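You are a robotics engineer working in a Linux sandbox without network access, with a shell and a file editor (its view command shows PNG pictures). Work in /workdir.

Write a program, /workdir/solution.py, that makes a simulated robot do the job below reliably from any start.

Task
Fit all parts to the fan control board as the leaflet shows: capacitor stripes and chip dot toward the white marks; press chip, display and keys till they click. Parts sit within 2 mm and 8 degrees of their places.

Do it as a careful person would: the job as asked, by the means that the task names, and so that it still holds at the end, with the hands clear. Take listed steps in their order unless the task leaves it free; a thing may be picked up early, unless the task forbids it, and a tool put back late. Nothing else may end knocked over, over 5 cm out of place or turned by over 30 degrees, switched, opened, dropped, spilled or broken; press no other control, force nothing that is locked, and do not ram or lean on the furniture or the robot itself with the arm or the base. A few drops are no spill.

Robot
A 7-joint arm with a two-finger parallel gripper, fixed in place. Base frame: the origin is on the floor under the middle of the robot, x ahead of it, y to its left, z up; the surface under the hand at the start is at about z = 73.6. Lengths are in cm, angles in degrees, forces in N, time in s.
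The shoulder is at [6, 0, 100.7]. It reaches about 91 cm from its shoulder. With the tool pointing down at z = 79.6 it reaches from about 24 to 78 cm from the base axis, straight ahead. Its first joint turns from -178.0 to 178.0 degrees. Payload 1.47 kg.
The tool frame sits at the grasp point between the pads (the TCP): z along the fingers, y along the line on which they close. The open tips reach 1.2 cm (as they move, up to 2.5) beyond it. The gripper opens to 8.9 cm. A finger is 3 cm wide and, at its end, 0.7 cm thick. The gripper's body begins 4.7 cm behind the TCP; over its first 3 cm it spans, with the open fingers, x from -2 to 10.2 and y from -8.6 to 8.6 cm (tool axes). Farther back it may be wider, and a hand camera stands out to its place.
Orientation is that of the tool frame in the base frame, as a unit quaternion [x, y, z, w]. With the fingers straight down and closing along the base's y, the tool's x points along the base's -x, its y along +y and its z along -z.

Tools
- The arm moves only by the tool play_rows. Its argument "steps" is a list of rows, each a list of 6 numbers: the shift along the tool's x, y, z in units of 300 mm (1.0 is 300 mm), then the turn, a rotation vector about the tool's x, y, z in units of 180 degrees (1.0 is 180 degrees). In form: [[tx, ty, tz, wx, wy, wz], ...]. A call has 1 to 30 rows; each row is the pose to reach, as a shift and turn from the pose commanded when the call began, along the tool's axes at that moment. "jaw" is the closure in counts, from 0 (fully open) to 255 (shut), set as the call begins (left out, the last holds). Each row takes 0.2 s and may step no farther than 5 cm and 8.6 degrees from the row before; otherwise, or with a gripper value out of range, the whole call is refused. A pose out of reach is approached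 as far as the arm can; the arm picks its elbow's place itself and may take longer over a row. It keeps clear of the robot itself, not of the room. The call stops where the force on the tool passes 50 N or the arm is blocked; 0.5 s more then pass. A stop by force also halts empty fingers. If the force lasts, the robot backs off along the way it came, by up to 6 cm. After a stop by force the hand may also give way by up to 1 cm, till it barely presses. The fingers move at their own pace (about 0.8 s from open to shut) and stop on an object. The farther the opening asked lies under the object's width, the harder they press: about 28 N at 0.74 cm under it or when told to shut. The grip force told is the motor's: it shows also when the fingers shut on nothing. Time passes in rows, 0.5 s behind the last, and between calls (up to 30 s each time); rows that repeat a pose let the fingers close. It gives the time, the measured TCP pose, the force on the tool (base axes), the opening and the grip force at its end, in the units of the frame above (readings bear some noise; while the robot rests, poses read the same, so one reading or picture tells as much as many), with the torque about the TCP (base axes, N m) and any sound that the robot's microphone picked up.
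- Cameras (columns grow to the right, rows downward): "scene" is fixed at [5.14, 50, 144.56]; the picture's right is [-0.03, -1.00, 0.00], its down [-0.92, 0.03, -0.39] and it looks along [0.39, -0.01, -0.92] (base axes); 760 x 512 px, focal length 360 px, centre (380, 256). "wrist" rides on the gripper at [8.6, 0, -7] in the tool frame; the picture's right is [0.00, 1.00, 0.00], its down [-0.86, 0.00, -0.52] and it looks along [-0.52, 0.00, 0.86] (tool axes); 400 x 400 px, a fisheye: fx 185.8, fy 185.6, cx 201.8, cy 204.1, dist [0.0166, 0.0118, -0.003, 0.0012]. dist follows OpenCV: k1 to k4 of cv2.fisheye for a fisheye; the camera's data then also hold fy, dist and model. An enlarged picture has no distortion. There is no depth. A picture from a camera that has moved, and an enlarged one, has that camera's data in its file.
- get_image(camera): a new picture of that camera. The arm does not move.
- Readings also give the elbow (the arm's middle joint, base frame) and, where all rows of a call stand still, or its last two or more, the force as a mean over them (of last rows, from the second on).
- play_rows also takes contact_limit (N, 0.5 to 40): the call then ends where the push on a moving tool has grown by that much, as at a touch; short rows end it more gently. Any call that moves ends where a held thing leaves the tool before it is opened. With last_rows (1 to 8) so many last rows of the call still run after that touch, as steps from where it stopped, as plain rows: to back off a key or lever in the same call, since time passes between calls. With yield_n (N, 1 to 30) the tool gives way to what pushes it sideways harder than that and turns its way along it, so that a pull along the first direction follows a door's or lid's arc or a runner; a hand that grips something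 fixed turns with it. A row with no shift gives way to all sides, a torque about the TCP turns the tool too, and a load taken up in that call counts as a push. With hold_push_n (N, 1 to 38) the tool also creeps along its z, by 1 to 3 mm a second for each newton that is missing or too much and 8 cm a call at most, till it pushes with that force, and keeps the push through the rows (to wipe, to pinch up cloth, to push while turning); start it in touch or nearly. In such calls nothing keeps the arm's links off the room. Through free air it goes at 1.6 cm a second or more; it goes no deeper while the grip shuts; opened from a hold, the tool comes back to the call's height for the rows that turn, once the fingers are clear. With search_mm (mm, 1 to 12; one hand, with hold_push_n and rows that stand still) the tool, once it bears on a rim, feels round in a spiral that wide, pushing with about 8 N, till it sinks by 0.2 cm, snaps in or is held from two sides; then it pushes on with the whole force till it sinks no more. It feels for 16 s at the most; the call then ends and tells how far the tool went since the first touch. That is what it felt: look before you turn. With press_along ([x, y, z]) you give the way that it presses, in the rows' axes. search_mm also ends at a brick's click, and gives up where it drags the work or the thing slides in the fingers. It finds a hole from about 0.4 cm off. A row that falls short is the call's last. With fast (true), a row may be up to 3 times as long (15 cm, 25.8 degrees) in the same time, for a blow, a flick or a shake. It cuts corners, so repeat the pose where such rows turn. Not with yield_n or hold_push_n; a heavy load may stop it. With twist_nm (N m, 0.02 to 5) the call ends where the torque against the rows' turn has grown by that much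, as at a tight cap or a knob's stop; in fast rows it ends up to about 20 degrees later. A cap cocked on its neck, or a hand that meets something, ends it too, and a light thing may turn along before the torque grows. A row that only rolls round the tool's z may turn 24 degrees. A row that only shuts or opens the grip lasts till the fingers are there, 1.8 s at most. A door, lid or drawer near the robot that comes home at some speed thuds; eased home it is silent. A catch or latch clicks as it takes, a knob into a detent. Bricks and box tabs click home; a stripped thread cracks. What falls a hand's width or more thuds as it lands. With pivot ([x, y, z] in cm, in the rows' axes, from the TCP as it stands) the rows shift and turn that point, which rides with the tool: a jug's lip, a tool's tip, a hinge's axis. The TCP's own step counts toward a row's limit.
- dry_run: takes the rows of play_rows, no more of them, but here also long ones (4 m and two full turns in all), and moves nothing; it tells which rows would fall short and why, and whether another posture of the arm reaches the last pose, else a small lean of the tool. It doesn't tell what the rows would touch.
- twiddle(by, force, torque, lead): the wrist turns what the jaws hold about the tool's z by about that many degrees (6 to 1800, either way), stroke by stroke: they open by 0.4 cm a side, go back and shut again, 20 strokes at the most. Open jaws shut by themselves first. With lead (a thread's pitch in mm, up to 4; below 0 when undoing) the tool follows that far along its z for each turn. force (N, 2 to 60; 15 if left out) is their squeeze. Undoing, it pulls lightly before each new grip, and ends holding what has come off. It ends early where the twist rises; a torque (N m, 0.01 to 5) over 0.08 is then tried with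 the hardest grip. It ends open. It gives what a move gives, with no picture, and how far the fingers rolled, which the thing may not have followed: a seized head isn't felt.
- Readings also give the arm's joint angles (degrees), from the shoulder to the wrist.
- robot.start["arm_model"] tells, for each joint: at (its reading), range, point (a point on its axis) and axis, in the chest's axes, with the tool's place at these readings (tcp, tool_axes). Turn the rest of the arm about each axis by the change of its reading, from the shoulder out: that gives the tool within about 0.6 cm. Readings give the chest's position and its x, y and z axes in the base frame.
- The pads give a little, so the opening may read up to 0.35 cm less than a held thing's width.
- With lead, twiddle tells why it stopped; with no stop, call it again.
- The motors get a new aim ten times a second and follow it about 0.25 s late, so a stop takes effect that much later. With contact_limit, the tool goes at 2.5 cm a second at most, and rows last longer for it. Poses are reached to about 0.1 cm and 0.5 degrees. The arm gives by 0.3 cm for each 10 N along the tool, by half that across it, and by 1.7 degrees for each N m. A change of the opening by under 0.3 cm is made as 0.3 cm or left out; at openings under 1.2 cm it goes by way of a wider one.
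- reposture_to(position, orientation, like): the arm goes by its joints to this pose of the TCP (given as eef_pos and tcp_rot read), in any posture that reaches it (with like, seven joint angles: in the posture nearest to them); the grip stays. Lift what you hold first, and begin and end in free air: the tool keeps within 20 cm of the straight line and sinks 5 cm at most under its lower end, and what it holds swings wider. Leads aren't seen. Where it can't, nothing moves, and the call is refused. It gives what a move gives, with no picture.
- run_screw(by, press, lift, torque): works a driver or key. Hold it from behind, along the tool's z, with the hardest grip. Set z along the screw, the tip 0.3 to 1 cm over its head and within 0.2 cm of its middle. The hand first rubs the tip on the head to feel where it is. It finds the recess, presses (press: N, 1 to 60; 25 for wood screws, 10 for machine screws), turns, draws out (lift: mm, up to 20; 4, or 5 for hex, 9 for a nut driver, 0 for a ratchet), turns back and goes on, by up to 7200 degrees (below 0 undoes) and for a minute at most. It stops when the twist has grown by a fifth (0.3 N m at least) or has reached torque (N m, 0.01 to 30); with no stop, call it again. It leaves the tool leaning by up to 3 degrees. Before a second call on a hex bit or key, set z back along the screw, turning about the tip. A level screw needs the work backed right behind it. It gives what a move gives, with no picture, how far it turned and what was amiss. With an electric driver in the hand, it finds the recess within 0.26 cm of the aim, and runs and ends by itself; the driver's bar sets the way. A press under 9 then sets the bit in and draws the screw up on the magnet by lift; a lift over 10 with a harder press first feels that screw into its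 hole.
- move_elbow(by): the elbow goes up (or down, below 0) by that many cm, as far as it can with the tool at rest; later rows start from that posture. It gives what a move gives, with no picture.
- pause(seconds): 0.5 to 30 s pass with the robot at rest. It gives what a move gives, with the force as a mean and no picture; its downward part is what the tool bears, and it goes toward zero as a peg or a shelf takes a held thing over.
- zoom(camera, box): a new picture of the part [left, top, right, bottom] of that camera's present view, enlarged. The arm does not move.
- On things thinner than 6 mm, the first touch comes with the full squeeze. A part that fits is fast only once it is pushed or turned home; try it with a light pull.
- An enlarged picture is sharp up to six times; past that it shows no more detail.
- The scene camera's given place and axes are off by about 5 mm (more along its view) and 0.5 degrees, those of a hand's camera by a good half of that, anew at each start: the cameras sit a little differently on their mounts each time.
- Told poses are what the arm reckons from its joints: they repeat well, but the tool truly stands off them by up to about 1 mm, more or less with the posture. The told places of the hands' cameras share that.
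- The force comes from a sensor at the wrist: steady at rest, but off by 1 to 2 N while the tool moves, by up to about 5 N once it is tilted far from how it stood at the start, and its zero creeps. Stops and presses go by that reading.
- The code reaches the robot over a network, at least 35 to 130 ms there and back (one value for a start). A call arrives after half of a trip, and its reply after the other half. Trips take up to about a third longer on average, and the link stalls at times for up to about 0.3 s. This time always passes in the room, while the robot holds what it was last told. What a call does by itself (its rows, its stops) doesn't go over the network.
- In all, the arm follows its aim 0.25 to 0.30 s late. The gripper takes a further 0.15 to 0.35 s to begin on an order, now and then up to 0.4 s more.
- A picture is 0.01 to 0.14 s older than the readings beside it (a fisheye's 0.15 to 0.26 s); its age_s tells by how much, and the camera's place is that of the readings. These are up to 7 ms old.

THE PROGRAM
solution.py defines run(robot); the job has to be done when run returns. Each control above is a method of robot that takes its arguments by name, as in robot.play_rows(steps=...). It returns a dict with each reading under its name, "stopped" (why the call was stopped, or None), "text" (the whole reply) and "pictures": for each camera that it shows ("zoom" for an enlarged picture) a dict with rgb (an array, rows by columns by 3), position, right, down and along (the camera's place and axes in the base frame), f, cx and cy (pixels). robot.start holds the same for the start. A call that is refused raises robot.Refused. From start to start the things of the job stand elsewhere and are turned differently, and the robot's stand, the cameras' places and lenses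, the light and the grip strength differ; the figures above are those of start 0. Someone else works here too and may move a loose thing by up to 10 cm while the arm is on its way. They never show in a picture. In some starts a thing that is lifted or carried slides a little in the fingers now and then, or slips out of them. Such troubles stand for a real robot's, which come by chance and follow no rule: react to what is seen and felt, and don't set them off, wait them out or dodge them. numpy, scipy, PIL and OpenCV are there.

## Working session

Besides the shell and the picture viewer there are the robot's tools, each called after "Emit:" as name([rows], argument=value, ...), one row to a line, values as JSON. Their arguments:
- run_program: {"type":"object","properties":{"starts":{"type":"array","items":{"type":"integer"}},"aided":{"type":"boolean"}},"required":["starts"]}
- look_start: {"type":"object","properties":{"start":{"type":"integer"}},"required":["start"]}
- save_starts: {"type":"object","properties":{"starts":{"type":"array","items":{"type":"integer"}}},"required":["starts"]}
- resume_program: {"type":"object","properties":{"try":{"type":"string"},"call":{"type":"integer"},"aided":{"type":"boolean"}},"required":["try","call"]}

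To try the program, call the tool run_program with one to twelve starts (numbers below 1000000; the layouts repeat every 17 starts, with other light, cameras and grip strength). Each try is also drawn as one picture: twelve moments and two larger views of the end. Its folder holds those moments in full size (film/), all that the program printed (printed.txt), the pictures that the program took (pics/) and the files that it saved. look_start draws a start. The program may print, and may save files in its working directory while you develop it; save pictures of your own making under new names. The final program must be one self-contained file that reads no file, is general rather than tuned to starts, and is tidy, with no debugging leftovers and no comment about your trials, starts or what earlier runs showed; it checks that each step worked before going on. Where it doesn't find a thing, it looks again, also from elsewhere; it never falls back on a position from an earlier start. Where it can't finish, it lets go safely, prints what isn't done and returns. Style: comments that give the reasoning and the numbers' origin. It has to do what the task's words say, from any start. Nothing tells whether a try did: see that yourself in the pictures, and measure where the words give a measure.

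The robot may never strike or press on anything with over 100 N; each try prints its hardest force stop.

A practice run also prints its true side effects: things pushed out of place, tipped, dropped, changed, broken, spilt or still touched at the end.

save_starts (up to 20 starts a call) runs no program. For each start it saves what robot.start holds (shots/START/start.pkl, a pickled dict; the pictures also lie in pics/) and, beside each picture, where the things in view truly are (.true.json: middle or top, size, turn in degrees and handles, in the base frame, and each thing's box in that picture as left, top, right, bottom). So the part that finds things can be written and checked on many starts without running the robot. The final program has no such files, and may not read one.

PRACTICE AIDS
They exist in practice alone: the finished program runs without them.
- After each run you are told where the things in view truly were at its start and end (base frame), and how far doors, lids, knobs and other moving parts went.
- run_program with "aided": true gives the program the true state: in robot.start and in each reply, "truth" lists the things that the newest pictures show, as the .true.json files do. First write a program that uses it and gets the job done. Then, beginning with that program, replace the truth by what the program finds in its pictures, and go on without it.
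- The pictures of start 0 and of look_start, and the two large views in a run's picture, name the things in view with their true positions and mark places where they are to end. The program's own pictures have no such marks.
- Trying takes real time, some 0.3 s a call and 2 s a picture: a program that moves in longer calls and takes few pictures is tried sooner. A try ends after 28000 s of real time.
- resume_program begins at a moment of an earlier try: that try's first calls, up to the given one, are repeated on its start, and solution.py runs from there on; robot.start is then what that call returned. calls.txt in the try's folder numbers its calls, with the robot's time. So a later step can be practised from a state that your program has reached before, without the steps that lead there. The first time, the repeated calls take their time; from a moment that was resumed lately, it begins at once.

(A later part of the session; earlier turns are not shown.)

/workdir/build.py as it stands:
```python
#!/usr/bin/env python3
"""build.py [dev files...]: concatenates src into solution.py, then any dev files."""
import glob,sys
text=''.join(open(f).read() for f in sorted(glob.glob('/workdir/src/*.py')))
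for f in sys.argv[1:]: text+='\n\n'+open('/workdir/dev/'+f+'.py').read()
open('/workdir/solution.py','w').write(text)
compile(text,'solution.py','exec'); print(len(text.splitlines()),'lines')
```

```bash
cd /workdir; cat src/85_handler.py; cat dev/hook.py
```

```text
# ---------------------------------------------------------------------------
# Picking up and setting down
# ---------------------------------------------------------------------------

SQUEEZE = 0.75  # the opening is asked this far under the part's width, which gives about 20 N


def above(tool, height):
    """The tool drawn up along its pads, so that the fingers keep clear of the part between them."""
    return pose(sliding_axes(tool)[:, 2] * height) @ tool


def fit_held(shape, X, views, axes, forced):
    """The pose of a part between the pads, from a picture and the pose that it had before.

    One picture tells little of distance and tilt, so each change has to be paid for with
    edges that it explains. A carried part may sink a little; only a forced one turns much.
    """
    middle = apply(X, shape.middle)
    poses = [refine(shape, X, views, [0.1, 0.1, 0.003, 0.1, 0.1, 0.5],
                    rot(swing(UP, middle - views[0].eye)))]
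    poses += [refine(shape, pose(axes[:, 2] * z) @ X, views, [0.03, 0.05, 0.15, 0.3, 1, 0.3], axes)
              for z in (0, -0.25, -0.5)]
    poses += [refine(shape, pose(middle + axes @ [x, 0, z], rot(axes[:, 1] * turn)) @ pose(-middle) @ X,
                     views, [0.15, 0.03, 0.15, 0.5, 8, 0.5], axes, reach=0.15)
              for x, z, turn in product((-0.3, 0, 0.3), (-0.3, 0, 0.3), (-15, 0, 15))]
    marks = [edge_marks(shape, Y, views) for Y in poses]
    most = max(1, *(lengths.sum() for _, lengths in marks))
    merits = [(support - 0.3) @ lengths / most - 0.03 * (Y is not poses[0])
              - np.abs((apply(Y, shape.middle) - middle) @ axes) @ [0.25, 0, 0.07]
              - norm(rotvec(Y @ inv(X))) / (400 if forced else 130)
              for Y, (support, lengths) in zip(poses, marks)]
    return poses[np.argmax(merits)]


class Handler:
    """Takes a part, keeps track of how it sits in the fingers, and lets it go."""

    def __init__(self, lookout):
        self.lookout, self.arm, self.eyes = lookout, lookout.arm, lookout.eyes
        self.shape = self.grip = None  # of the held part
        self.picks = []                # the tool's poses each time that this part was picked up
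        self.stuck = []                # where parts would not come out of the foam

    @property
    def world(self):
        return self.lookout.world

    @property
    def load_pose(self):
        return self.arm.tool @ inv(self.grip.tool)

    def opening(self, tool, width, bodies):
        """The widest of a few openings for which the fingers have room to spare."""
        needed = min(CLEARANCE, finger_gap(bodies, tool, width + 2 * PLAY)) - 0.05
        plays = [p for p in (0.8, 0.55) if all(finger_gap(bodies, tool, width + 2 * q) > needed
                                               for q in (0.6, p + 0.2))]
        return width + 2 * max(plays, default=PLAY)

    def lower(self, tool, pace=2.5):
        if not self.arm.move(tool, pace=pace, contact_limit=6):
            raise Trouble(f"stopped on the way down ({self.arm.stopped})")

    def confirm(self, thing):
        """Checks that a part still lies in front of the fingers, and corrects its place."""
        shape, others = thing.shape, self.world.bodies()
        views = [self.eyes.look(thing.centre, shape.radius + 1)]
        X = refine(shape, thing.pose, views, [0.15, 0.15, 0.01, 0.01, 0.01, 3], others=others)
        if rate(shape, X, views, others) < 0.8 * LIKELY and edge_support(shape, X, views, others) < SURE:
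            raise Trouble("it is not where it was seen")
        thing.pose = X

    def grasp(self, thing, grip, squeeze=SQUEEZE):
        arm, bodies = self.arm, self.world.bodies(berth=BERTH)
        opening = self.opening(thing.pose @ grip.tool, grip.width, bodies)
        self.picks.append(thing.pose @ grip.tool)
        arm.set_width(opening)
        self.lookout.go(above(self.picks[-1], HOVER))
        self.confirm(thing)
        tool = self.picks[-1] = thing.pose @ grip.tool
        arm.zero = arm.force
        self.lower(above(tool, 2.5))
        self.lower(above(tool, 0.4))
        arm.move(tool, pace=0.15, contact_limit=3)
        arm.set_width(grip.width - squeeze)
        if abs(arm.width - grip.width) > 0.4:
            arm.set_width(opening)
            raise Trouble("the fingers missed it")
        self.shape, self.grip = thing.shape, grip._replace(width=arm.width)
        # The fingers centre the part; along the pads it stays where it lay.
        offset = apply(inv(tool), arm.tool[:3, 3]) * [1, 0, 1]
        self.note_load(arm.tool @ pose(-offset) @ inv(grip.tool))

    def draw_out(self, pad):
        """Lifts the held part's pins out of the foam.

        Beside a slit they stick, and the pad (2.4 N, half that by its edge) comes along. It is
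        then set back, and all that it may have shifted has to be found anew.
        """
        arm, world = self.arm, self.world
        for height in (0.7, 1.4):
            arm.shift(0.7 * UP, pace=0.3)
            arm.settle()
            if arm.bearing < -0.8:
                arm.shift(-height * UP, pace=0.3, contact_limit=4)
                self.stuck.append(self.load_pose[:3, 3])
                self.let_go()
                world.things = [t for t in world.things if norm((t.pose - pad)[:3, 3]) > 18]
                raise Setback("it sticks in the foam")

    def pry(self, turn):
        """Tips the held part over, bearing on the pad with 10 N. Held flat, it has to follow."""
        arm = self.arm
        for angle in [0] + [turn / 11] * 11:
            if arm.width > self.grip.width - 0.25:
                arm.move(pose(GIVE * (arm.force - arm.zero - 10 * UP)) @ tipped(arm.tool, arm.width, angle))
        arm.ease()

    def pick_up(self, thing, place, elsewhere):
        """Lifts a part; gives the pose to set it down in, or None if it can go to its place."""
        planner = Planner(self.world, thing, place, self.picks)
        stuck = planner.pad is not None and any(norm(thing.centre - spot) < 2.5 for spot in self.stuck)
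        if stuck:
            grip, turn = planner.lever()
            rest = planner.parking(grip)
            self.grasp(thing, grip, squeeze=grip.width)
            self.pry(turn)
        else:
            grip, rest = planner.haul() if elsewhere else planner.plan()
            self.grasp(thing, grip)
        if planner.pad is not None:
            self.draw_out(planner.pad)
        self.lift(forced=stuck)
        return rest

    def lift(self, forced=False):
        arm = self.arm
        arm.shift(UP, pace=0.3, rest=0)
        arm.shift(UP * (self.picks[-1][2, 3] + HOVER - arm.tool[2, 3]))
        self.look_at_load(forced)

    def note_load(self, X):
        self.grip = self.grip._replace(tool=inv(X) @ self.arm.tool)
        self.arm.load = apply(inv(self.grip.tool), self.shape.shell(0.6))

    def note_empty(self):
        self.shape, self.arm.load = None, np.zeros((0, 3))

    def holding(self):
        """Empty fingers go on shutting, and their force dies away."""
        self.arm.settle()
        if self.shape and (self.arm.grip_force < 3 or self.arm.width < 0.3):
            self.note_empty()
            self.lookout.expect_at(self.arm.tip)
        return self.shape is not None

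    def look_at_load(self, forced=False):
        """Measures how the held part sits; it may have slid or turned between the pads."""
        if not self.holding():
            raise Trouble("it slipped out of the fingers")
        shape, X = self.shape, self.load_pose
        views = [self.eyes.look(apply(X, shape.middle), shape.radius + 1)]
        self.note_load(fit_held(shape, X, views, sliding_axes(self.arm.tool), forced))

    def let_go(self):
        """Opens as far as there is room and draws the fingers out."""
        arm = self.arm
        self.lookout.expect_at(apply(self.load_pose, self.shape.middle), axis=self.load_pose[:3, 2])
        self.note_empty()
        arm.set_width(self.opening(arm.tool, arm.width, self.world.bodies(berth=BERTH)))
        arm.shift(sliding_axes(arm.tool)[:, 2] * HOVER, pace=1.5)

    def release_at(self, tool):
        """Lowers the held part toward a tool pose till it touches, and lets it go."""
        if self.arm.move(raised(tool, 0.7), contact_limit=4):
            self.arm.touch(-2.7 * UP, 2.5)
        self.let_go()

    def set_down(self, X):
        self.lookout.go(raised(X @ self.grip.tool, HOVER))
        self.look_at_load()
        self.release_at(X @ self.grip.tool)

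    def put_back(self):
        """Returns the held part to where it came from; failing that, to what lies below."""
        try:
            self.lookout.go(raised(self.picks[-1], HOVER))
            self.release_at(self.picks[-1])
        except Trouble:
            self.arm.shift(-40 * UP, contact_limit=3)
            self.let_go()
# ---- dev hook
import builtins, pickle, time, traceback, sys
np.set_printoptions(precision=2,suppress=True,linewidth=200)
_t0=time.time(); _S=dict(clock=0,n=0,calls=0,truth={},tag='')
def log(*a):
    with open('log.txt','a') as f: builtins.print(f"[{_S['calls']} {_S['clock']:.0f}s/{time.time()-_t0:.0f} v{_S['n']}]",*[round(float(x),2) if isinstance(x,(float,np.floating)) else x for x in a],file=f)
def print(*a): log('PRINT',*a); builtins.print(*a)
class Spy:
    def __init__(s,r): s._r=r; s.start=r.start; s.Refused=r.Refused
    def __getattr__(s,k):
        f=getattr(s._r,k)
        def g(**kw):
            try: r=f(**kw)
            except s.Refused as e: log('REFUSED',k,e,np.array(kw.get('like',[])),np.array(kw.get('position',[]))); raise
            _S['calls']+=1; _S['moment']=np.array(r.get('moment',_S.get('moment')))
            _S['clock']=r.get('clock',_S['clock'])
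            if r.get('truth'): _S['truth']=r['truth']
            if k=='reposture_to' and np.abs(np.array(r['joint angles'])-kw['like']).max()>12: log('POSTURE',np.array(kw['like']),r['joint angles'])
            if r.get('heard') or (r.get('stopped') and 'as much as was asked' not in r['stopped']): log('   ',k,'heard',r.get('heard'),'stopped',r.get('stopped'))
            return r
        return g
_zoom=Eyes.zoom
def _z(self,c):
    v=_zoom(self,c); p={k:x for k,x in v.lens.items() if k!='rgb'}; fr=sys._getframe(1)
    while fr.f_code.co_name in('z','look','<listcomp>','<genexpr>'): fr=fr.f_back
    p.update(png=cv2.imencode('.png',v.lens['rgb'])[1].tobytes(),T=self.arm.tool,width=self.arm.width,q=self.arm.joints,error=self.error,gains=self.gains.copy(),truth=_S['truth'],tag=_S['tag'])
    pickle.dump(p,open(f"{_S['n']:03d}_{fr.f_code.co_name}.pkl",'wb')); v.n=_S['n']; _S['v']=v; _S['n']+=1; return v
Eyes.zoom=_z
def dump_world(w,name,**more):
    pickle.dump(dict(pads=w.pads,board=w.board,leaflet=w.leaflet,table=w.table,clutter=[tuple(s) for s in w.clutter],fitted=[(s.name,X) for s,X in w.fitted.values()],things=[(t.score,t.shape.name,t.pose,t.roll_known) for t in w.things],patches=[(p.cells,p.strength) for p in w.patches],**more),open(name+'.pk','wb'))
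TN={'round buzzer':BUZZER,'terminal strip':TERMINAL,'blue relay':RELAY,'small purple capacitor':PURPLE,'tall brown capacitor':BROWN,'copper choke':CHOKE,'yellow filter capacitor':YELLOW,'grey motor capacitor':GREY,'finned board cooler':COOLER,'small transformer':TRANSFORMER,'long chip':CHIP,'two-digit display':DISPLAY,'cream key cap':WHITE_KEY,'red key cap':RED_KEY}
def truth(shape,X,F=None):
    """true centre less the centre at F (or X); tilt; yaw less F's"""
    F=X if F is None else F; m=UP*(shape.height+shape.foot)/2; T=[t for t in _S['truth'] if TN.get(t['name']) is shape]
    if not T: return 'T-'
    t=min(T,key=lambda t:norm(apply(X,m)-t['centre']))
    return f"T{t['centre']-apply(F,m)} tilt {t.get('tilt')}/{angle_between(F[:3,2],UP):.0f} yaw {wrap(t.get('yaw',0)-heading(F[:3,0])):.0f}"
def trace(cls,name,pre=None,post=None):
    f=getattr(cls,name)
    def g(*a,**k):
        if pre: pre(*a,**k)
        r=f(*a,**k)
        if post: post(r,*a,**k)
        return r
    setattr(cls,name,g)
def _fit(s,shape,place,**k):
    if _S.get('place')!=place: log('=====',shape.name,place)
    _S['place']=place; dump_world(s.world,f"w{_S['calls']:04d}",error=s.eyes.error,gains=s.eyes.gains)
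trace(Fitter,'advance',_fit)
_work=Fitter.work
def _w(s):
    left=_work(s); lost=[]
    while left and s.world and s.world.things and len(lost)<2:
        print('GIVEUP',left[0][0].name); lost.append(left[0]); SEATS.remove(left[0]); s.prepare=lambda:True; s.picks=[]; left=_work(s)
    return left+lost
Fitter.work=_w
trace(Handler,'draw_out',None,lambda r,s,p:log('  draw',s.arm.bearing))
_sr=stands_right
def stands_right(shape,X,views,o):
    r=_sr(shape,X,views,o)
    if _S['rate']<.3 or not r: log('  review',shape.name,r,_S['rate'])
    return r
def _plan(r,s):
    g,X=r[:2]; t=s.thing; tool=t.pose@g.tool; dump_world(s.world,f"p{_S['calls']:04d}",thing=(t.shape.name,t.pose))
    log(f"  plan r{norm((t.centre-SHOULDER)[:2]):.0f} t{angle_between(t.pose[:3,2],UP):.0f} ->",'seat' if X is None else f"t{angle_between(X[:3,2],UP):.0f} {X[:3,3]}",f"c{g.cost:.1f} w{g.width:.1f} lean{angle_between(tool[:3,2],-UP):.0f}/{angle_between(((pose() if X is None else X)@g.tool)[:3,2],-UP):.0f} tip{apply(g.tool,UP*tip_reach(g.width)).round(1)} y{g.tool[:3,1]}")
trace(Planner,'plan',None,_plan); trace(Planner,'lever',None,lambda r,s:log('  lever',r[0].cost,r[1],'lean',angle_between((s.thing.pose@r[0].tool)[:3,2],-UP),(s.thing.pose@r[0].tool)[:3,1]@s.pad[:3,:3]*np.sign(r[1]))); trace(Planner,'haul',lambda s:log('  haul'))
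def _c0(s,t): _S['X0']=t.pose
def _c1(r,s,t): log('  confirm',t.centre-apply(_S['X0'],t.shape.middle),'rate',_S['rate'],truth(t.shape,t.pose))
trace(Handler,'confirm',_c0,_c1)
_rate=rate
def rate(*a): _S['rate']=_rate(*a); return _S['rate']
def _l0(s,*a,**k): _S['G0']=s.grip.tool
def _l1(r,s,*a,**k):
    sh=s.shape; X0=s.arm.tool@inv(_S['G0']); X=s.load_pose; A=sliding_axes(s.arm.tool)
    pickle.dump(dict(shape=sh.name,X0=X0,X=X,view=_S['n']-1,a=a,k=k),open(f"h{_S['n']-1:03d}.pk",'wb'))
    log('  load',(apply(X,sh.middle)-apply(X0,sh.middle))@A,(rotvec(X@inv(X0))@A).round(),'w',s.arm.width,s.arm.grip_force,'sup',edge_support(sh,X,[_S['v']],None),truth(sh,X))
trace(Handler,'look_at_load',_l0,_l1)
def _t0_(s,*a,**k): _S['B0']=s.world.board.copy()
def _t1(r,s,spot=(0,0,0),*a,**k): log('  board',bool(r),apply(s.world.board,spot)-apply(_S['B0'],spot),rotvec(s.world.board@inv(_S['B0']))[2])
trace(Lookout,'track_board',_t0_,_t1); trace(Lookout,'locate_board',_t0_,_t1)
def _sv(r,s,*a): log('survey',len(s.world.patches),'patches',len(s.world.things),'things'); dump_world(s.world,f"s{_S['calls']:04d}")
trace(Lookout,'survey',None,_sv)
_identify=identify
def identify(views,cells,floors,others,shapes,axis):
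    m=_identify(views,cells,floors,others,shapes,axis)
    pickle.dump(dict(views=[v.n for v in views],cells=cells,floors=floors,axis=axis,others=others.__dict__,m=(m.score,m.shape and m.shape.name,m.pose,m.way_is_clear)),open(f"i{views[0].n:03d}_{len(views)}_{len(cells)}.pk",'wb'))
    log(' id',[v.n for v in views],cells.mean(0),m.score,*((m.shape.name,m.way_is_clear,truth(m.shape,m.pose)) if m.shape else ()))
    return m
_run=run
def run(robot):
    try: _run(Spy(robot))
    except Exception: log(traceback.format_exc()); builtins.print('CRASH')
    log('end')
_adj=adjust_camera
def adjust_camera(s,b):
    e,B=_adj(s,b)
    log('camera',e[:3,3],rotvec(e),'board',B[:3,3],heading(B[:3,0]),'holes',[len(x[1]) for x in s],'miss',np.array([np.median(norm(to_pixels(v.lens,apply(inv(v.camera@e)@B,h))-p,axis=1))/v.scale(B[:3,3]) for v,p,h in s if len(p)]))
    return e,B
```

```bash
cd /workdir; cat src/80_lookout.py src/50_arm.py
```

```text
# ---------------------------------------------------------------------------
# Looking around
# ---------------------------------------------------------------------------

TABLE_HEIGHT = 73.6  # as the robot's description gives it; good to about 1 cm
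BARE_SPOT = (1.3, 3.6, 0)  # the transformer's place, the last on the board to be filled
HALVES = (-6, 0, 0), (6, 0, 0)  # of the board


class Lookout:
    """Moves the camera about and keeps the world up to date."""

    def __init__(self, arm, eyes):
        self.arm, self.eyes = arm, eyes
        self.world = None
        self.lost_at = None  # where a part that has gone missing was last
        self.unseen = 0      # how many parts a search of the table has failed to find

    def expect_at(self, point, also=(), axis=UP):
        """A part that is no longer known is first looked for here."""
        self.lost_at = point
        self.world.patches = [self.world.patch_around(point, 2.8, axis=axis), *also]

    def go(self, tool):
        self.arm.travel(tool, self.world.obstacles() if self.world else Bodies([STAND]))

    def visit(self, tool):
        """Goes to a viewpoint, if there is one and a way to it; tells whether it got there."""
        try:
            if tool is not None:
                self.go(tool)
            return tool is not None
        except NoWay:
            return False

    def station(self, eye, point, **choices):
        return self.visit(self.eyes.vantage(eye, point, self.world.bodies(), **choices))

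    def wide_views(self, azimuths):
        """From 34 cm over the table and close to the robot, the hand is clear of everything."""
        here = azimuth_of(self.arm.tool[:3, 3])
        return [self.eyes.zoom([50, 0, 350, 300])
                for azimuth in sorted(azimuths, reverse=bool(here > np.mean(azimuths)))
                if any(self.visit(pose([*(SHOULDER + reach * ring(azimuth))[:2], TABLE_HEIGHT + 34],
                                       leaning(azimuth, 33))) for reach in (38, 43))]

    def look_around(self, search):
        """Runs a search on wide views; if it fails, on more of them."""
        views = self.wide_views([-15, 30, 75])
        try:
            return search(views)
        except Trouble:
            return search(views + self.wide_views([-45, 10, 50, 100]))

    def discover(self):
        self.world = World(*self.look_around(lambda views: find_furniture(views, TABLE_HEIGHT)))
        self.world.set_height(self.world.board[2, 3] - BOARD_HEIGHT)

    def rediscover(self):
        """Finds again what someone may have moved. What isn't seen now is taken to have stayed."""
        world = self.world

        def search(views):
            world.pads = [find_pad(views, X) for X in world.pads]
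            world.leaflet = find_leaflet(views, world.bench)

        with suppress(Trouble):
            self.look_around(search)
        world.set_height(world.table[2, 3])
        self.locate_board()

    def board_views(self):
        return [self.eyes.look(apply(self.world.board, half), 6.0) for half in HALVES]

    def sight_holes(self, views):
        """Aligns the board to the holes that the views of its halves show; gives these sightings."""
        world = self.world
        found = [find_holes(view, apply(world.board, half), 8.0) for view, half in zip(views, HALVES)]
        yaws = np.add.outer([0] if world.fitted else [0, 180], np.arange(-3, 3.1, 0.5)).ravel()
        board, count = align_holes(world.board, np.vstack(found), 2.0, yaws)
        if count < 4:
            return []
        world.board = settle_board(board, np.vstack(found))
        matches = [match_holes(board, holes, 0.24) for holes in found]
        return [(view, view.project(holes[near]), HOLES[which])
                for view, holes, (near, which) in zip(views, found, matches)]

    def locate_board(self):
        """Finds the board from above, also if it was moved; gives the sightings of its holes.

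        Once these are nearly all filled, its edges have to do.
        """
        world = self.world
        for x in (0, 0, -6, 6):
            if self.station(apply(world.board, [x, 0, 22]), world.board[:3, 3]):
                views = self.board_views()
                sightings = self.sight_holes(views)
                if sightings:
                    return sightings
                board, support = trace_board(world.board, views, Bodies(world.seated()))
                if world.fitted and support > 0.69:  # it scores 0.8, and 0.6 if slid along an edge
                    world.board = board
                    return []
            if self.station(apply(world.board, [x, 0, 36]), world.board[:3, 3]):
                views = [self.eyes.look(world.board[:3, 3], 28)]
                board = find_board(views, raised(world.board, -BOARD_HEIGHT))
                world.board = same_way(board, world.board)
                world.set_height(world.table[2, 3])
        raise Trouble("the board cannot be made out")

    def track_board(self, spot, held=(), reach=0.7):
        """Corrects the board's pose by the open holes that are in sight near a spot on it.

        Tells whether it still stands about where it stood.
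        """
        world, arm = self.world, self.arm
        camera = arm.tool @ MOUNT
        holes = apply(world.board, HOLES)
        screens = Bodies([(world.board, BOARD.hull), *world.seated(), *held,
                          (arm.tool, sum(hand_solids(arm.width)[:2], []))])
        ways = holes - camera[:3, 3]
        holes = holes[~screens.hide(camera[:3, 3], holes + 0.25 * UP, 0.2)
                      & (angle_between(ways, camera[:3, 2]) < 48) & (angle_between(ways, -UP) < 62)]
        target = apply(world.board, [*spot[:2], 0])
        if len(holes) > 1:
            nearest = holes[norm(holes - target, axis=1).argmin()]
            holes = holes[norm(holes - nearest, axis=1) < 6]
            centre = (holes.min(0) + holes.max(0)) / 2
            half = norm(holes - centre, axis=1).max() + 1.2
            found = find_holes(self.eyes.look(centre, half), centre, half + 1)
            board, count = align_holes(world.board, found, reach, (0, -1.5, 1.5, -3, 3))
            if count >= max(2, 0.3 * len(holes), 0.7 * len(found)):
                world.board = settle_board(board, found)
                return True
        return False

    def feel_height(self):
        """Sets all heights by touching the bare board with the shut fingers."""
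        arm, spot = self.arm, apply(self.world.board, BARE_SPOT)
        self.go(pose(spot + UP * (tip_reach(0) + 3), leaning(azimuth_of(spot))))
        if not self.track_board(BARE_SPOT, reach=1.3):
            raise Trouble("the board is not where it was seen")
        arm.set_width(0)
        arm.shift(-1.8 * UP)
        touched, height = arm.touch(-2.7 * UP), arm.tip[2]
        arm.shift(5 * UP)
        arm.set_width(FULL_WIDTH)
        if not touched:
            raise Trouble("the fingers did not meet the board")
        self.world.set_height(height - BOARD_HEIGHT)

    def calibrate(self):
        """Finds the board exactly, the camera's mounting error and its colour cast."""
        world, sightings = self.world, []
        first = self.locate_board()
        world.board = resect_board(first, world.board)
        world.set_height(world.board[2, 3] - BOARD_HEIGHT)
        self.feel_height()
        # Turning the hand parts the camera's offset from the board's; two heights give its tilt.
        for twist, x, height in ((-150, 3, 18), (-75, -4, 27), (0, 4, 18), (75, 4, 27), (150, -3, 18)):
            if self.station(apply(world.board, [x, 0, height]), world.board[:3, 3], twists=[twist]):
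                sightings += self.sight_holes(self.board_views())
        if len(sightings) < 6:
            raise Trouble("too few views of the board's holes")
        error, world.board = adjust_camera(sightings, world.board)
        self.eyes.error = self.eyes.error @ error
        whites = []
        for view, _, _ in sightings:
            view.set_camera(view.camera @ error)
            marks = apply(world.board, WHITE_MARKS)
            whites.append(sample(view.rgb, view.project(marks)[None])[0][view.shows(marks)])
        whites = np.vstack(whites)
        # The darkest marks are those least likely to be burnt out.
        white = np.median(whites[whites.sum(1) <= np.percentile(whites.sum(1), 30)], 0)
        self.eyes.gains *= white.mean() / white

    def scan(self, y):
        """Views of the table at about 10 pixels per cm, from a row of stations over it."""
        bench, views = self.world.bench, []
        for x in np.arange(-40, 41, 20) * (1 if apply(inv(bench), self.arm.tip)[0] < 0 else -1):
            for back in (0, 8, 16):
                if self.station(apply(bench, [x, y - back, 38]), apply(bench, [x, y + 22, 0])):
                    views += [self.eyes.zoom([u, v, u + 105, v + 105])
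                              for u, v in product((52, 148, 244), (50, 146))]
                    break
        return views

    def survey(self, rows=(0,)):
        """Maps what lies about. Known parts that don't show in it are looked at again."""
        world = self.world
        ahead = azimuth_of(world.board[:3, 3])
        world.clutter = find_clutter(self.wide_views([ahead - 30, ahead + 5, ahead + 40]), world)
        views = [view for y in rows for view in self.scan(y)]
        slack = [1, 1, 0.01, 0.01, 0.01, 3]
        world.pads = [refine(PAD, X, views, slack, reach=0.4) for X in world.pads]
        world.leaflet = refine(LEAFLET, world.leaflet, views, slack, reach=0.6)
        world.set_height(world.table[2, 3])
        patches = find_patches(views, world, on_board=self.lost_at is not None)
        for thing in list(world.things):
            if all(norm((patch.cells - thing.centre)[:, :2], axis=1).min() > 0.5 for patch in patches):
                world.things.remove(thing)
                patches.append(world.patch_around(thing.centre, 1.0, strength=1.5))
        centre, spread = (world.board[:3, 3], 50) if self.lost_at is None else (self.lost_at, 20)
        world.patches = sorted(
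            (rest for patch in patches for rest in patch.apart_from(world.things)),
            key=lambda p: -p.strength / (1 + (norm((p.centre - centre)[:2]) / spread) ** 4))[:45]

    def close_views(self, patch, others=(), turned=0):
        """Views of a patch from above and from two sides, and of other patches on the way."""
        point, bodies = patch.centre, self.world.bodies()
        probes = point + ring(np.arange(0, 360, 60)) * 0.6 * patch.radius
        ways = [UP] + [UP * np.cos(np.radians(tilt)) + side * np.sin(np.radians(tilt))
                       for tilt in (20, 30, 42)
                       for side in ring(azimuth_of(point) + turned + np.arange(0, 360, 30))]
        hidden = [bodies.hide(point + 21 * way, probes, -0.1).mean() for way in ways]
        views, used = {p: [] for p in (patch, *others)}, []

        def merit(k):
            apart = min([angle_between(ways[k], way) for way in used], default=0)
            spread = sum(angle_between(ways[k], way) for way in used)
            return apart + 0.3 * spread - 0.3 * angle_between(ways[k], UP) - 80 * hidden[k]

        for _ in range(3):
            for k, distance in product(sorted(range(len(ways)), key=merit, reverse=True), (21, 28)):
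                tool = self.eyes.vantage(point + distance * ways[k], point, bodies)
                if self.visit(tool):
                    used.append(ways[k])
                    for p in views:
                        if self.eyes.frames(tool, p.centre):
                            views[p].append(self.eyes.look(p.centre, p.radius + 1.3))
                    break
        return views

    def inspect(self, patch, others=()):
        """Looks closely at a patch, and at others near it, and notes the parts found there."""
        world = self.world
        shapes = list(world.needed())
        for place, views in self.close_views(patch, others).items():
            if place is not patch and len(views) < 3:
                continue
            world.patches = [p for p in world.patches if p is not place]
            floors = [(height, height > world.table[2, 3] + 1)
                      for height in np.unique(place.cells[:, 2].round(3))]
            rests = place.apart_from(world.things) if views else []
            while rests:
                rest = rests.pop()
                match = identify(views, rest.cells, floors, world.bodies(), shapes, rest.axis)
                doubtful = match.score < SURE or not match.way_is_clear
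                if doubtful and match.score > 0.8 * LIKELY and len(views) < 4:
                    views += self.close_views(rest, turned=75)[rest]
                    match = identify(views, rest.cells, floors, world.bodies(), shapes, rest.axis)
                if match.score > LIKELY:
                    world.things.append(Thing(*match[:3]))
                    rests = rest.apart_from(world.things) if rest.strength else []

    def review(self):
        """Looks over the fitted parts. Those that don't stand right, even on a closer look,
        count as loose again."""
        world, views = self.world, []
        self.locate_board()
        for x in (-7, 7):
            if self.station(apply(world.board, [x, 0, 24]), apply(world.board, [x / 2, 0, 0])):
                views += [self.eyes.look(apply(world.board, [spot, 0, 1]), 6.5)
                          for spot in (x, -x / 4)]
        for place, (shape, seat) in list(world.fitted.items()):
            X, others = world.board @ seat, world.bodies(but=seat)
            patch = world.patch_around(X[:3, 3], 1.0)
            if not (stands_right(shape, X, views, others)
                    or stands_right(shape, X, self.close_views(patch)[patch], others)):
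                del world.fitted[place]
                self.expect_at(X[:3, 3], world.patches)

    def find(self, shape):
        """A loose part of a shape. All others are identified too, as they may be in the way."""
        world = self.world
        for rows in ((), (0,), (-15, 0, 18)):
            if rows:
                self.rediscover()
                self.survey(rows)
            while world.patches and world.missing():
                likely = world.patches[:world.missing() + 2]
                patch = min(likely[:world.missing()], key=lambda p: norm(p.centre - self.arm.tip))
                world.patches.remove(patch)
                self.inspect(patch, [p for p in likely if 0 < norm(p.centre - patch.centre) < 6])
            things = sorted((thing for thing in world.things if thing.shape is shape),
                            key=lambda thing: -thing.score)[:world.needed()[shape]]
            if things and (rows or world.missing() <= self.unseen):
                world.patches, self.unseen = [], world.missing()
                # One on the board goes first, then a lying one, as it needs more room to go in.
                return min(things, key=lambda thing: (
                    not world.on_board(thing), thing.score < SURE, thing.pose[2, 2] > 0.9))
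        raise Setback("it is nowhere in sight")


# ---------------------------------------------------------------------------
# Moving
# ---------------------------------------------------------------------------

GIVE = np.array([0.015, 0.015, 0.04])  # cm for each newton: the arm's, and downward the pads' too


class Trouble(Exception):
    """A step did not work; whoever catches this looks again and tries anew."""
    weight = 1  # toward giving a part up


class NoWay(Trouble):
    """The arm cannot get to a pose."""


class Setback(Trouble):
    """A trouble that is not worth more than two further tries."""
    weight = 3


def leaning(azimuth, lean=0.0, twist=0.0):
    """Tool axes that point down and outward by the lean; untwisted, the camera is outermost."""
    return turns(2, azimuth) @ turns(1, -lean) @ turns(2, twist) @ turns(0, 180)


def azimuth_of(point):
    return heading(point - SHOULDER)


class Arm:
    """The robot's controls and its newest readings."""

    def __init__(self, robot):
        self.robot = robot
        self.load = np.zeros((0, 3))  # points over the held part, in the tool frame
        self.clicked = False
        self.note(robot.start)
        self.zero = self.force  # the force read while nothing was touched
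        self.given = 0 * UP     # how far a push has given way to the side

    def note(self, reply):
        """Keep a reply's readings; tells whether its call ran to the end."""
        self.tool = pose(reply["eef_pos"], Rotation.from_quat(reply["tcp_rot"]).as_matrix())
        self.joints, self.width = np.array(reply["joint angles"]), reply["width"]
        self.grip_force = reply["grip_force"]
        self.force = np.array(reply.get("mean force", reply["wrist_force"]))
        self.stopped = reply.get("stopped")
        self.clicked |= "snap" in str(reply.get("heard"))
        self.settled = False
        return not self.stopped

    def settle(self):
        """A picture lags the readings by 0.2 s, and the arm still creeps 0.1 cm after a move."""
        if not self.settled:
            self.note(self.robot.pause(seconds=0.7))
            self.settled = True

    @property
    def tip(self):
        return apply(self.tool, UP * tip_reach(self.width))

    def shift(self, way=0 * UP, turn=0 * UP, pace=2.5, rest=2, width=None, **options):
        """A straight move in base axes, at pace cm a row; rest rows let the arm settle."""
        count = min(int(max(norm(way) / pace, norm(turn) / 5)) + 1, 30 - rest)
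        shares = np.arange(1, count + 1) / count
        if "contact_limit" not in options:
            shares = np.sin(shares * np.pi / 2)
        if width is not None:
            options["jaw"] = int(np.clip(round(255 * (1 - width / FULL_WIDTH)), 0, 255))
        row = np.r_[way @ self.tool[:3, :3] / 30, turn @ self.tool[:3, :3] / 180]
        steps = np.outer(np.r_[shares, np.ones(rest)], row).tolist()
        return self.note(self.robot.play_rows(steps=steps, **options))

    def move(self, goal, **options):
        return self.shift(goal[:3, 3] - self.tool[:3, 3], rotvec(goal @ inv(self.tool)), **options)

    def set_width(self, width):
        self.shift(width=width, rest=1)

    def touch(self, way, force=3.0):
        """Creep along the way; tells whether something was met. A stop acts 0.25 s late, which
        at 0.5 cm/s adds 4 N."""
        return not self.shift(way, pace=0.1, contact_limit=force)

    @property
    def bearing(self):
        return (self.force - self.zero)[2]

    def push(self, force, done):
        """Bears down in steps, up to a force. Left alone the arm would also push sideways, with
        some 40 % of that, which shifts the board; so it gives way to the side."""
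        for _ in range(10):
            if self.bearing > force or done():
                break
            way = GIVE * [*(self.force - self.zero)[:2], -min(9, force + 3 - self.bearing)]
            self.given = self.given + way * [1, 1, 0]
            self.shift(way, pace=0.2)

    def ease(self, lift=0.0):
        """Takes the push off by the way it came, and rises."""
        self.shift(UP * (GIVE[2] * self.bearing + lift) - self.given)
        self.given = 0 * UP

    def gap(self, bodies, joints):
        tool = forward(joints)[0]
        load = bodies.distance(apply(tool, self.load)).min() if len(self.load) else np.inf
        return min(body_gap(bodies, tool, self.width, joints),
                   finger_gap(bodies, tool, self.width), load)

    def route(self, goal, bodies, refused):
        """Postures to pass through so that turning the joints evenly keeps clear of the bodies.

        refused: pairs of postures between which the robot found no way.
        """
        first, (last, strain) = self.joints, best_posture(goal, fine=True)
        if np.isinf(strain):
            raise NoWay("the arm does not reach there")
        needed = min(2.0, 0.7 * self.gap(bodies, first) - 0.1, 0.7 * self.gap(bodies, last) - 0.1)
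        stops = [first, last]
        for tool, joints in ((self.tool, first), (goal, last)):
            inward = -ring(azimuth_of(tool[:3, 3]))
            for way in (6 * UP, 12 * UP + 6 * inward):
                posture, strain = best_posture(pose(way) @ tool)
                stops += [posture] * bool(np.isfinite(strain))
            # Drawn in, 30 cm over the table, the hand is free to turn any way.
            stops += [np.array([joints[0], -20, 0, 120, 0, 80, q[6]]) for q in (first, last)]
        queue, reached = [(0.0, [0])], set()
        while queue:
            cost, path = heappop(queue)
            if path[-1] in reached:
                continue
            if len(path) > 1:
                a, b = stops[path[-2]], stops[path[-1]]
                between = np.linspace(a, b, int(np.abs(b - a).max() / 2.5) + 3)[1:]
                if (any(np.abs(leg - [a, b]).max() < 3 for leg in refused)
                        or any(self.gap(bodies, q) < needed for q in between)):
                    continue
            if path[-1] == 1:
                return [stops[k] for k in path[1:]]
            reached.add(path[-1])
            for k, stop in enumerate(stops):
                heappush(queue, (cost + 100 + norm(stop - stops[path[-1]]), path + [k]))
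        raise NoWay("no free way leads there")

    def turn_joints(self, joints):
        """Wide swings are halved. The robot goes straight by its joints only if the tool keeps
        near the straight line (20 cm, and 5 cm under it), and refuses to swing a load far."""
        goal = forward(joints)[0]
        ends = np.array([self.tool[:3, 3], goal[:3, 3]])
        way = np.array([forward(q)[0][:3, 3] for q in np.linspace(self.joints, joints, 9)])
        if (norm(way - np.linspace(*ends, 9), axis=1).max() < 17
                and way[:, 2].min() > ends[:, 2].min() - 4):
            try:
                if self.note(self.robot.reposture_to(
                        position=goal[:3, 3].tolist(), like=joints.tolist(),
                        orientation=Rotation.from_matrix(goal[:3, :3]).as_quat().tolist())):
                    return
                kind = Trouble if "left the tool" in self.stopped else Setback
                raise kind(f"stopped on the way ({self.stopped})")
            except self.robot.Refused:
                if np.abs(joints - self.joints).max() < 20:
                    raise
        self.turn_joints((self.joints + joints) / 2)
        self.turn_joints(joints)

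    def travel(self, goal, bodies):
        refused = []
        while len(refused) < 5:
            try:
                for joints in self.route(goal, bodies, refused):
                    self.turn_joints(joints)
                return
            except self.robot.Refused:
                refused.append(np.array([self.joints, joints]))
        raise NoWay("the robot finds no way there")
```

```bash
cd /workdir; python3 build.py hook; wc -l solution.py; python3 -c "import solution"; cp -r src src_v5; df -h . | tail -1
```

```text
2832 lines
2832 solution.py
/dev/vda        252G  9.7G   72G  12% /
```

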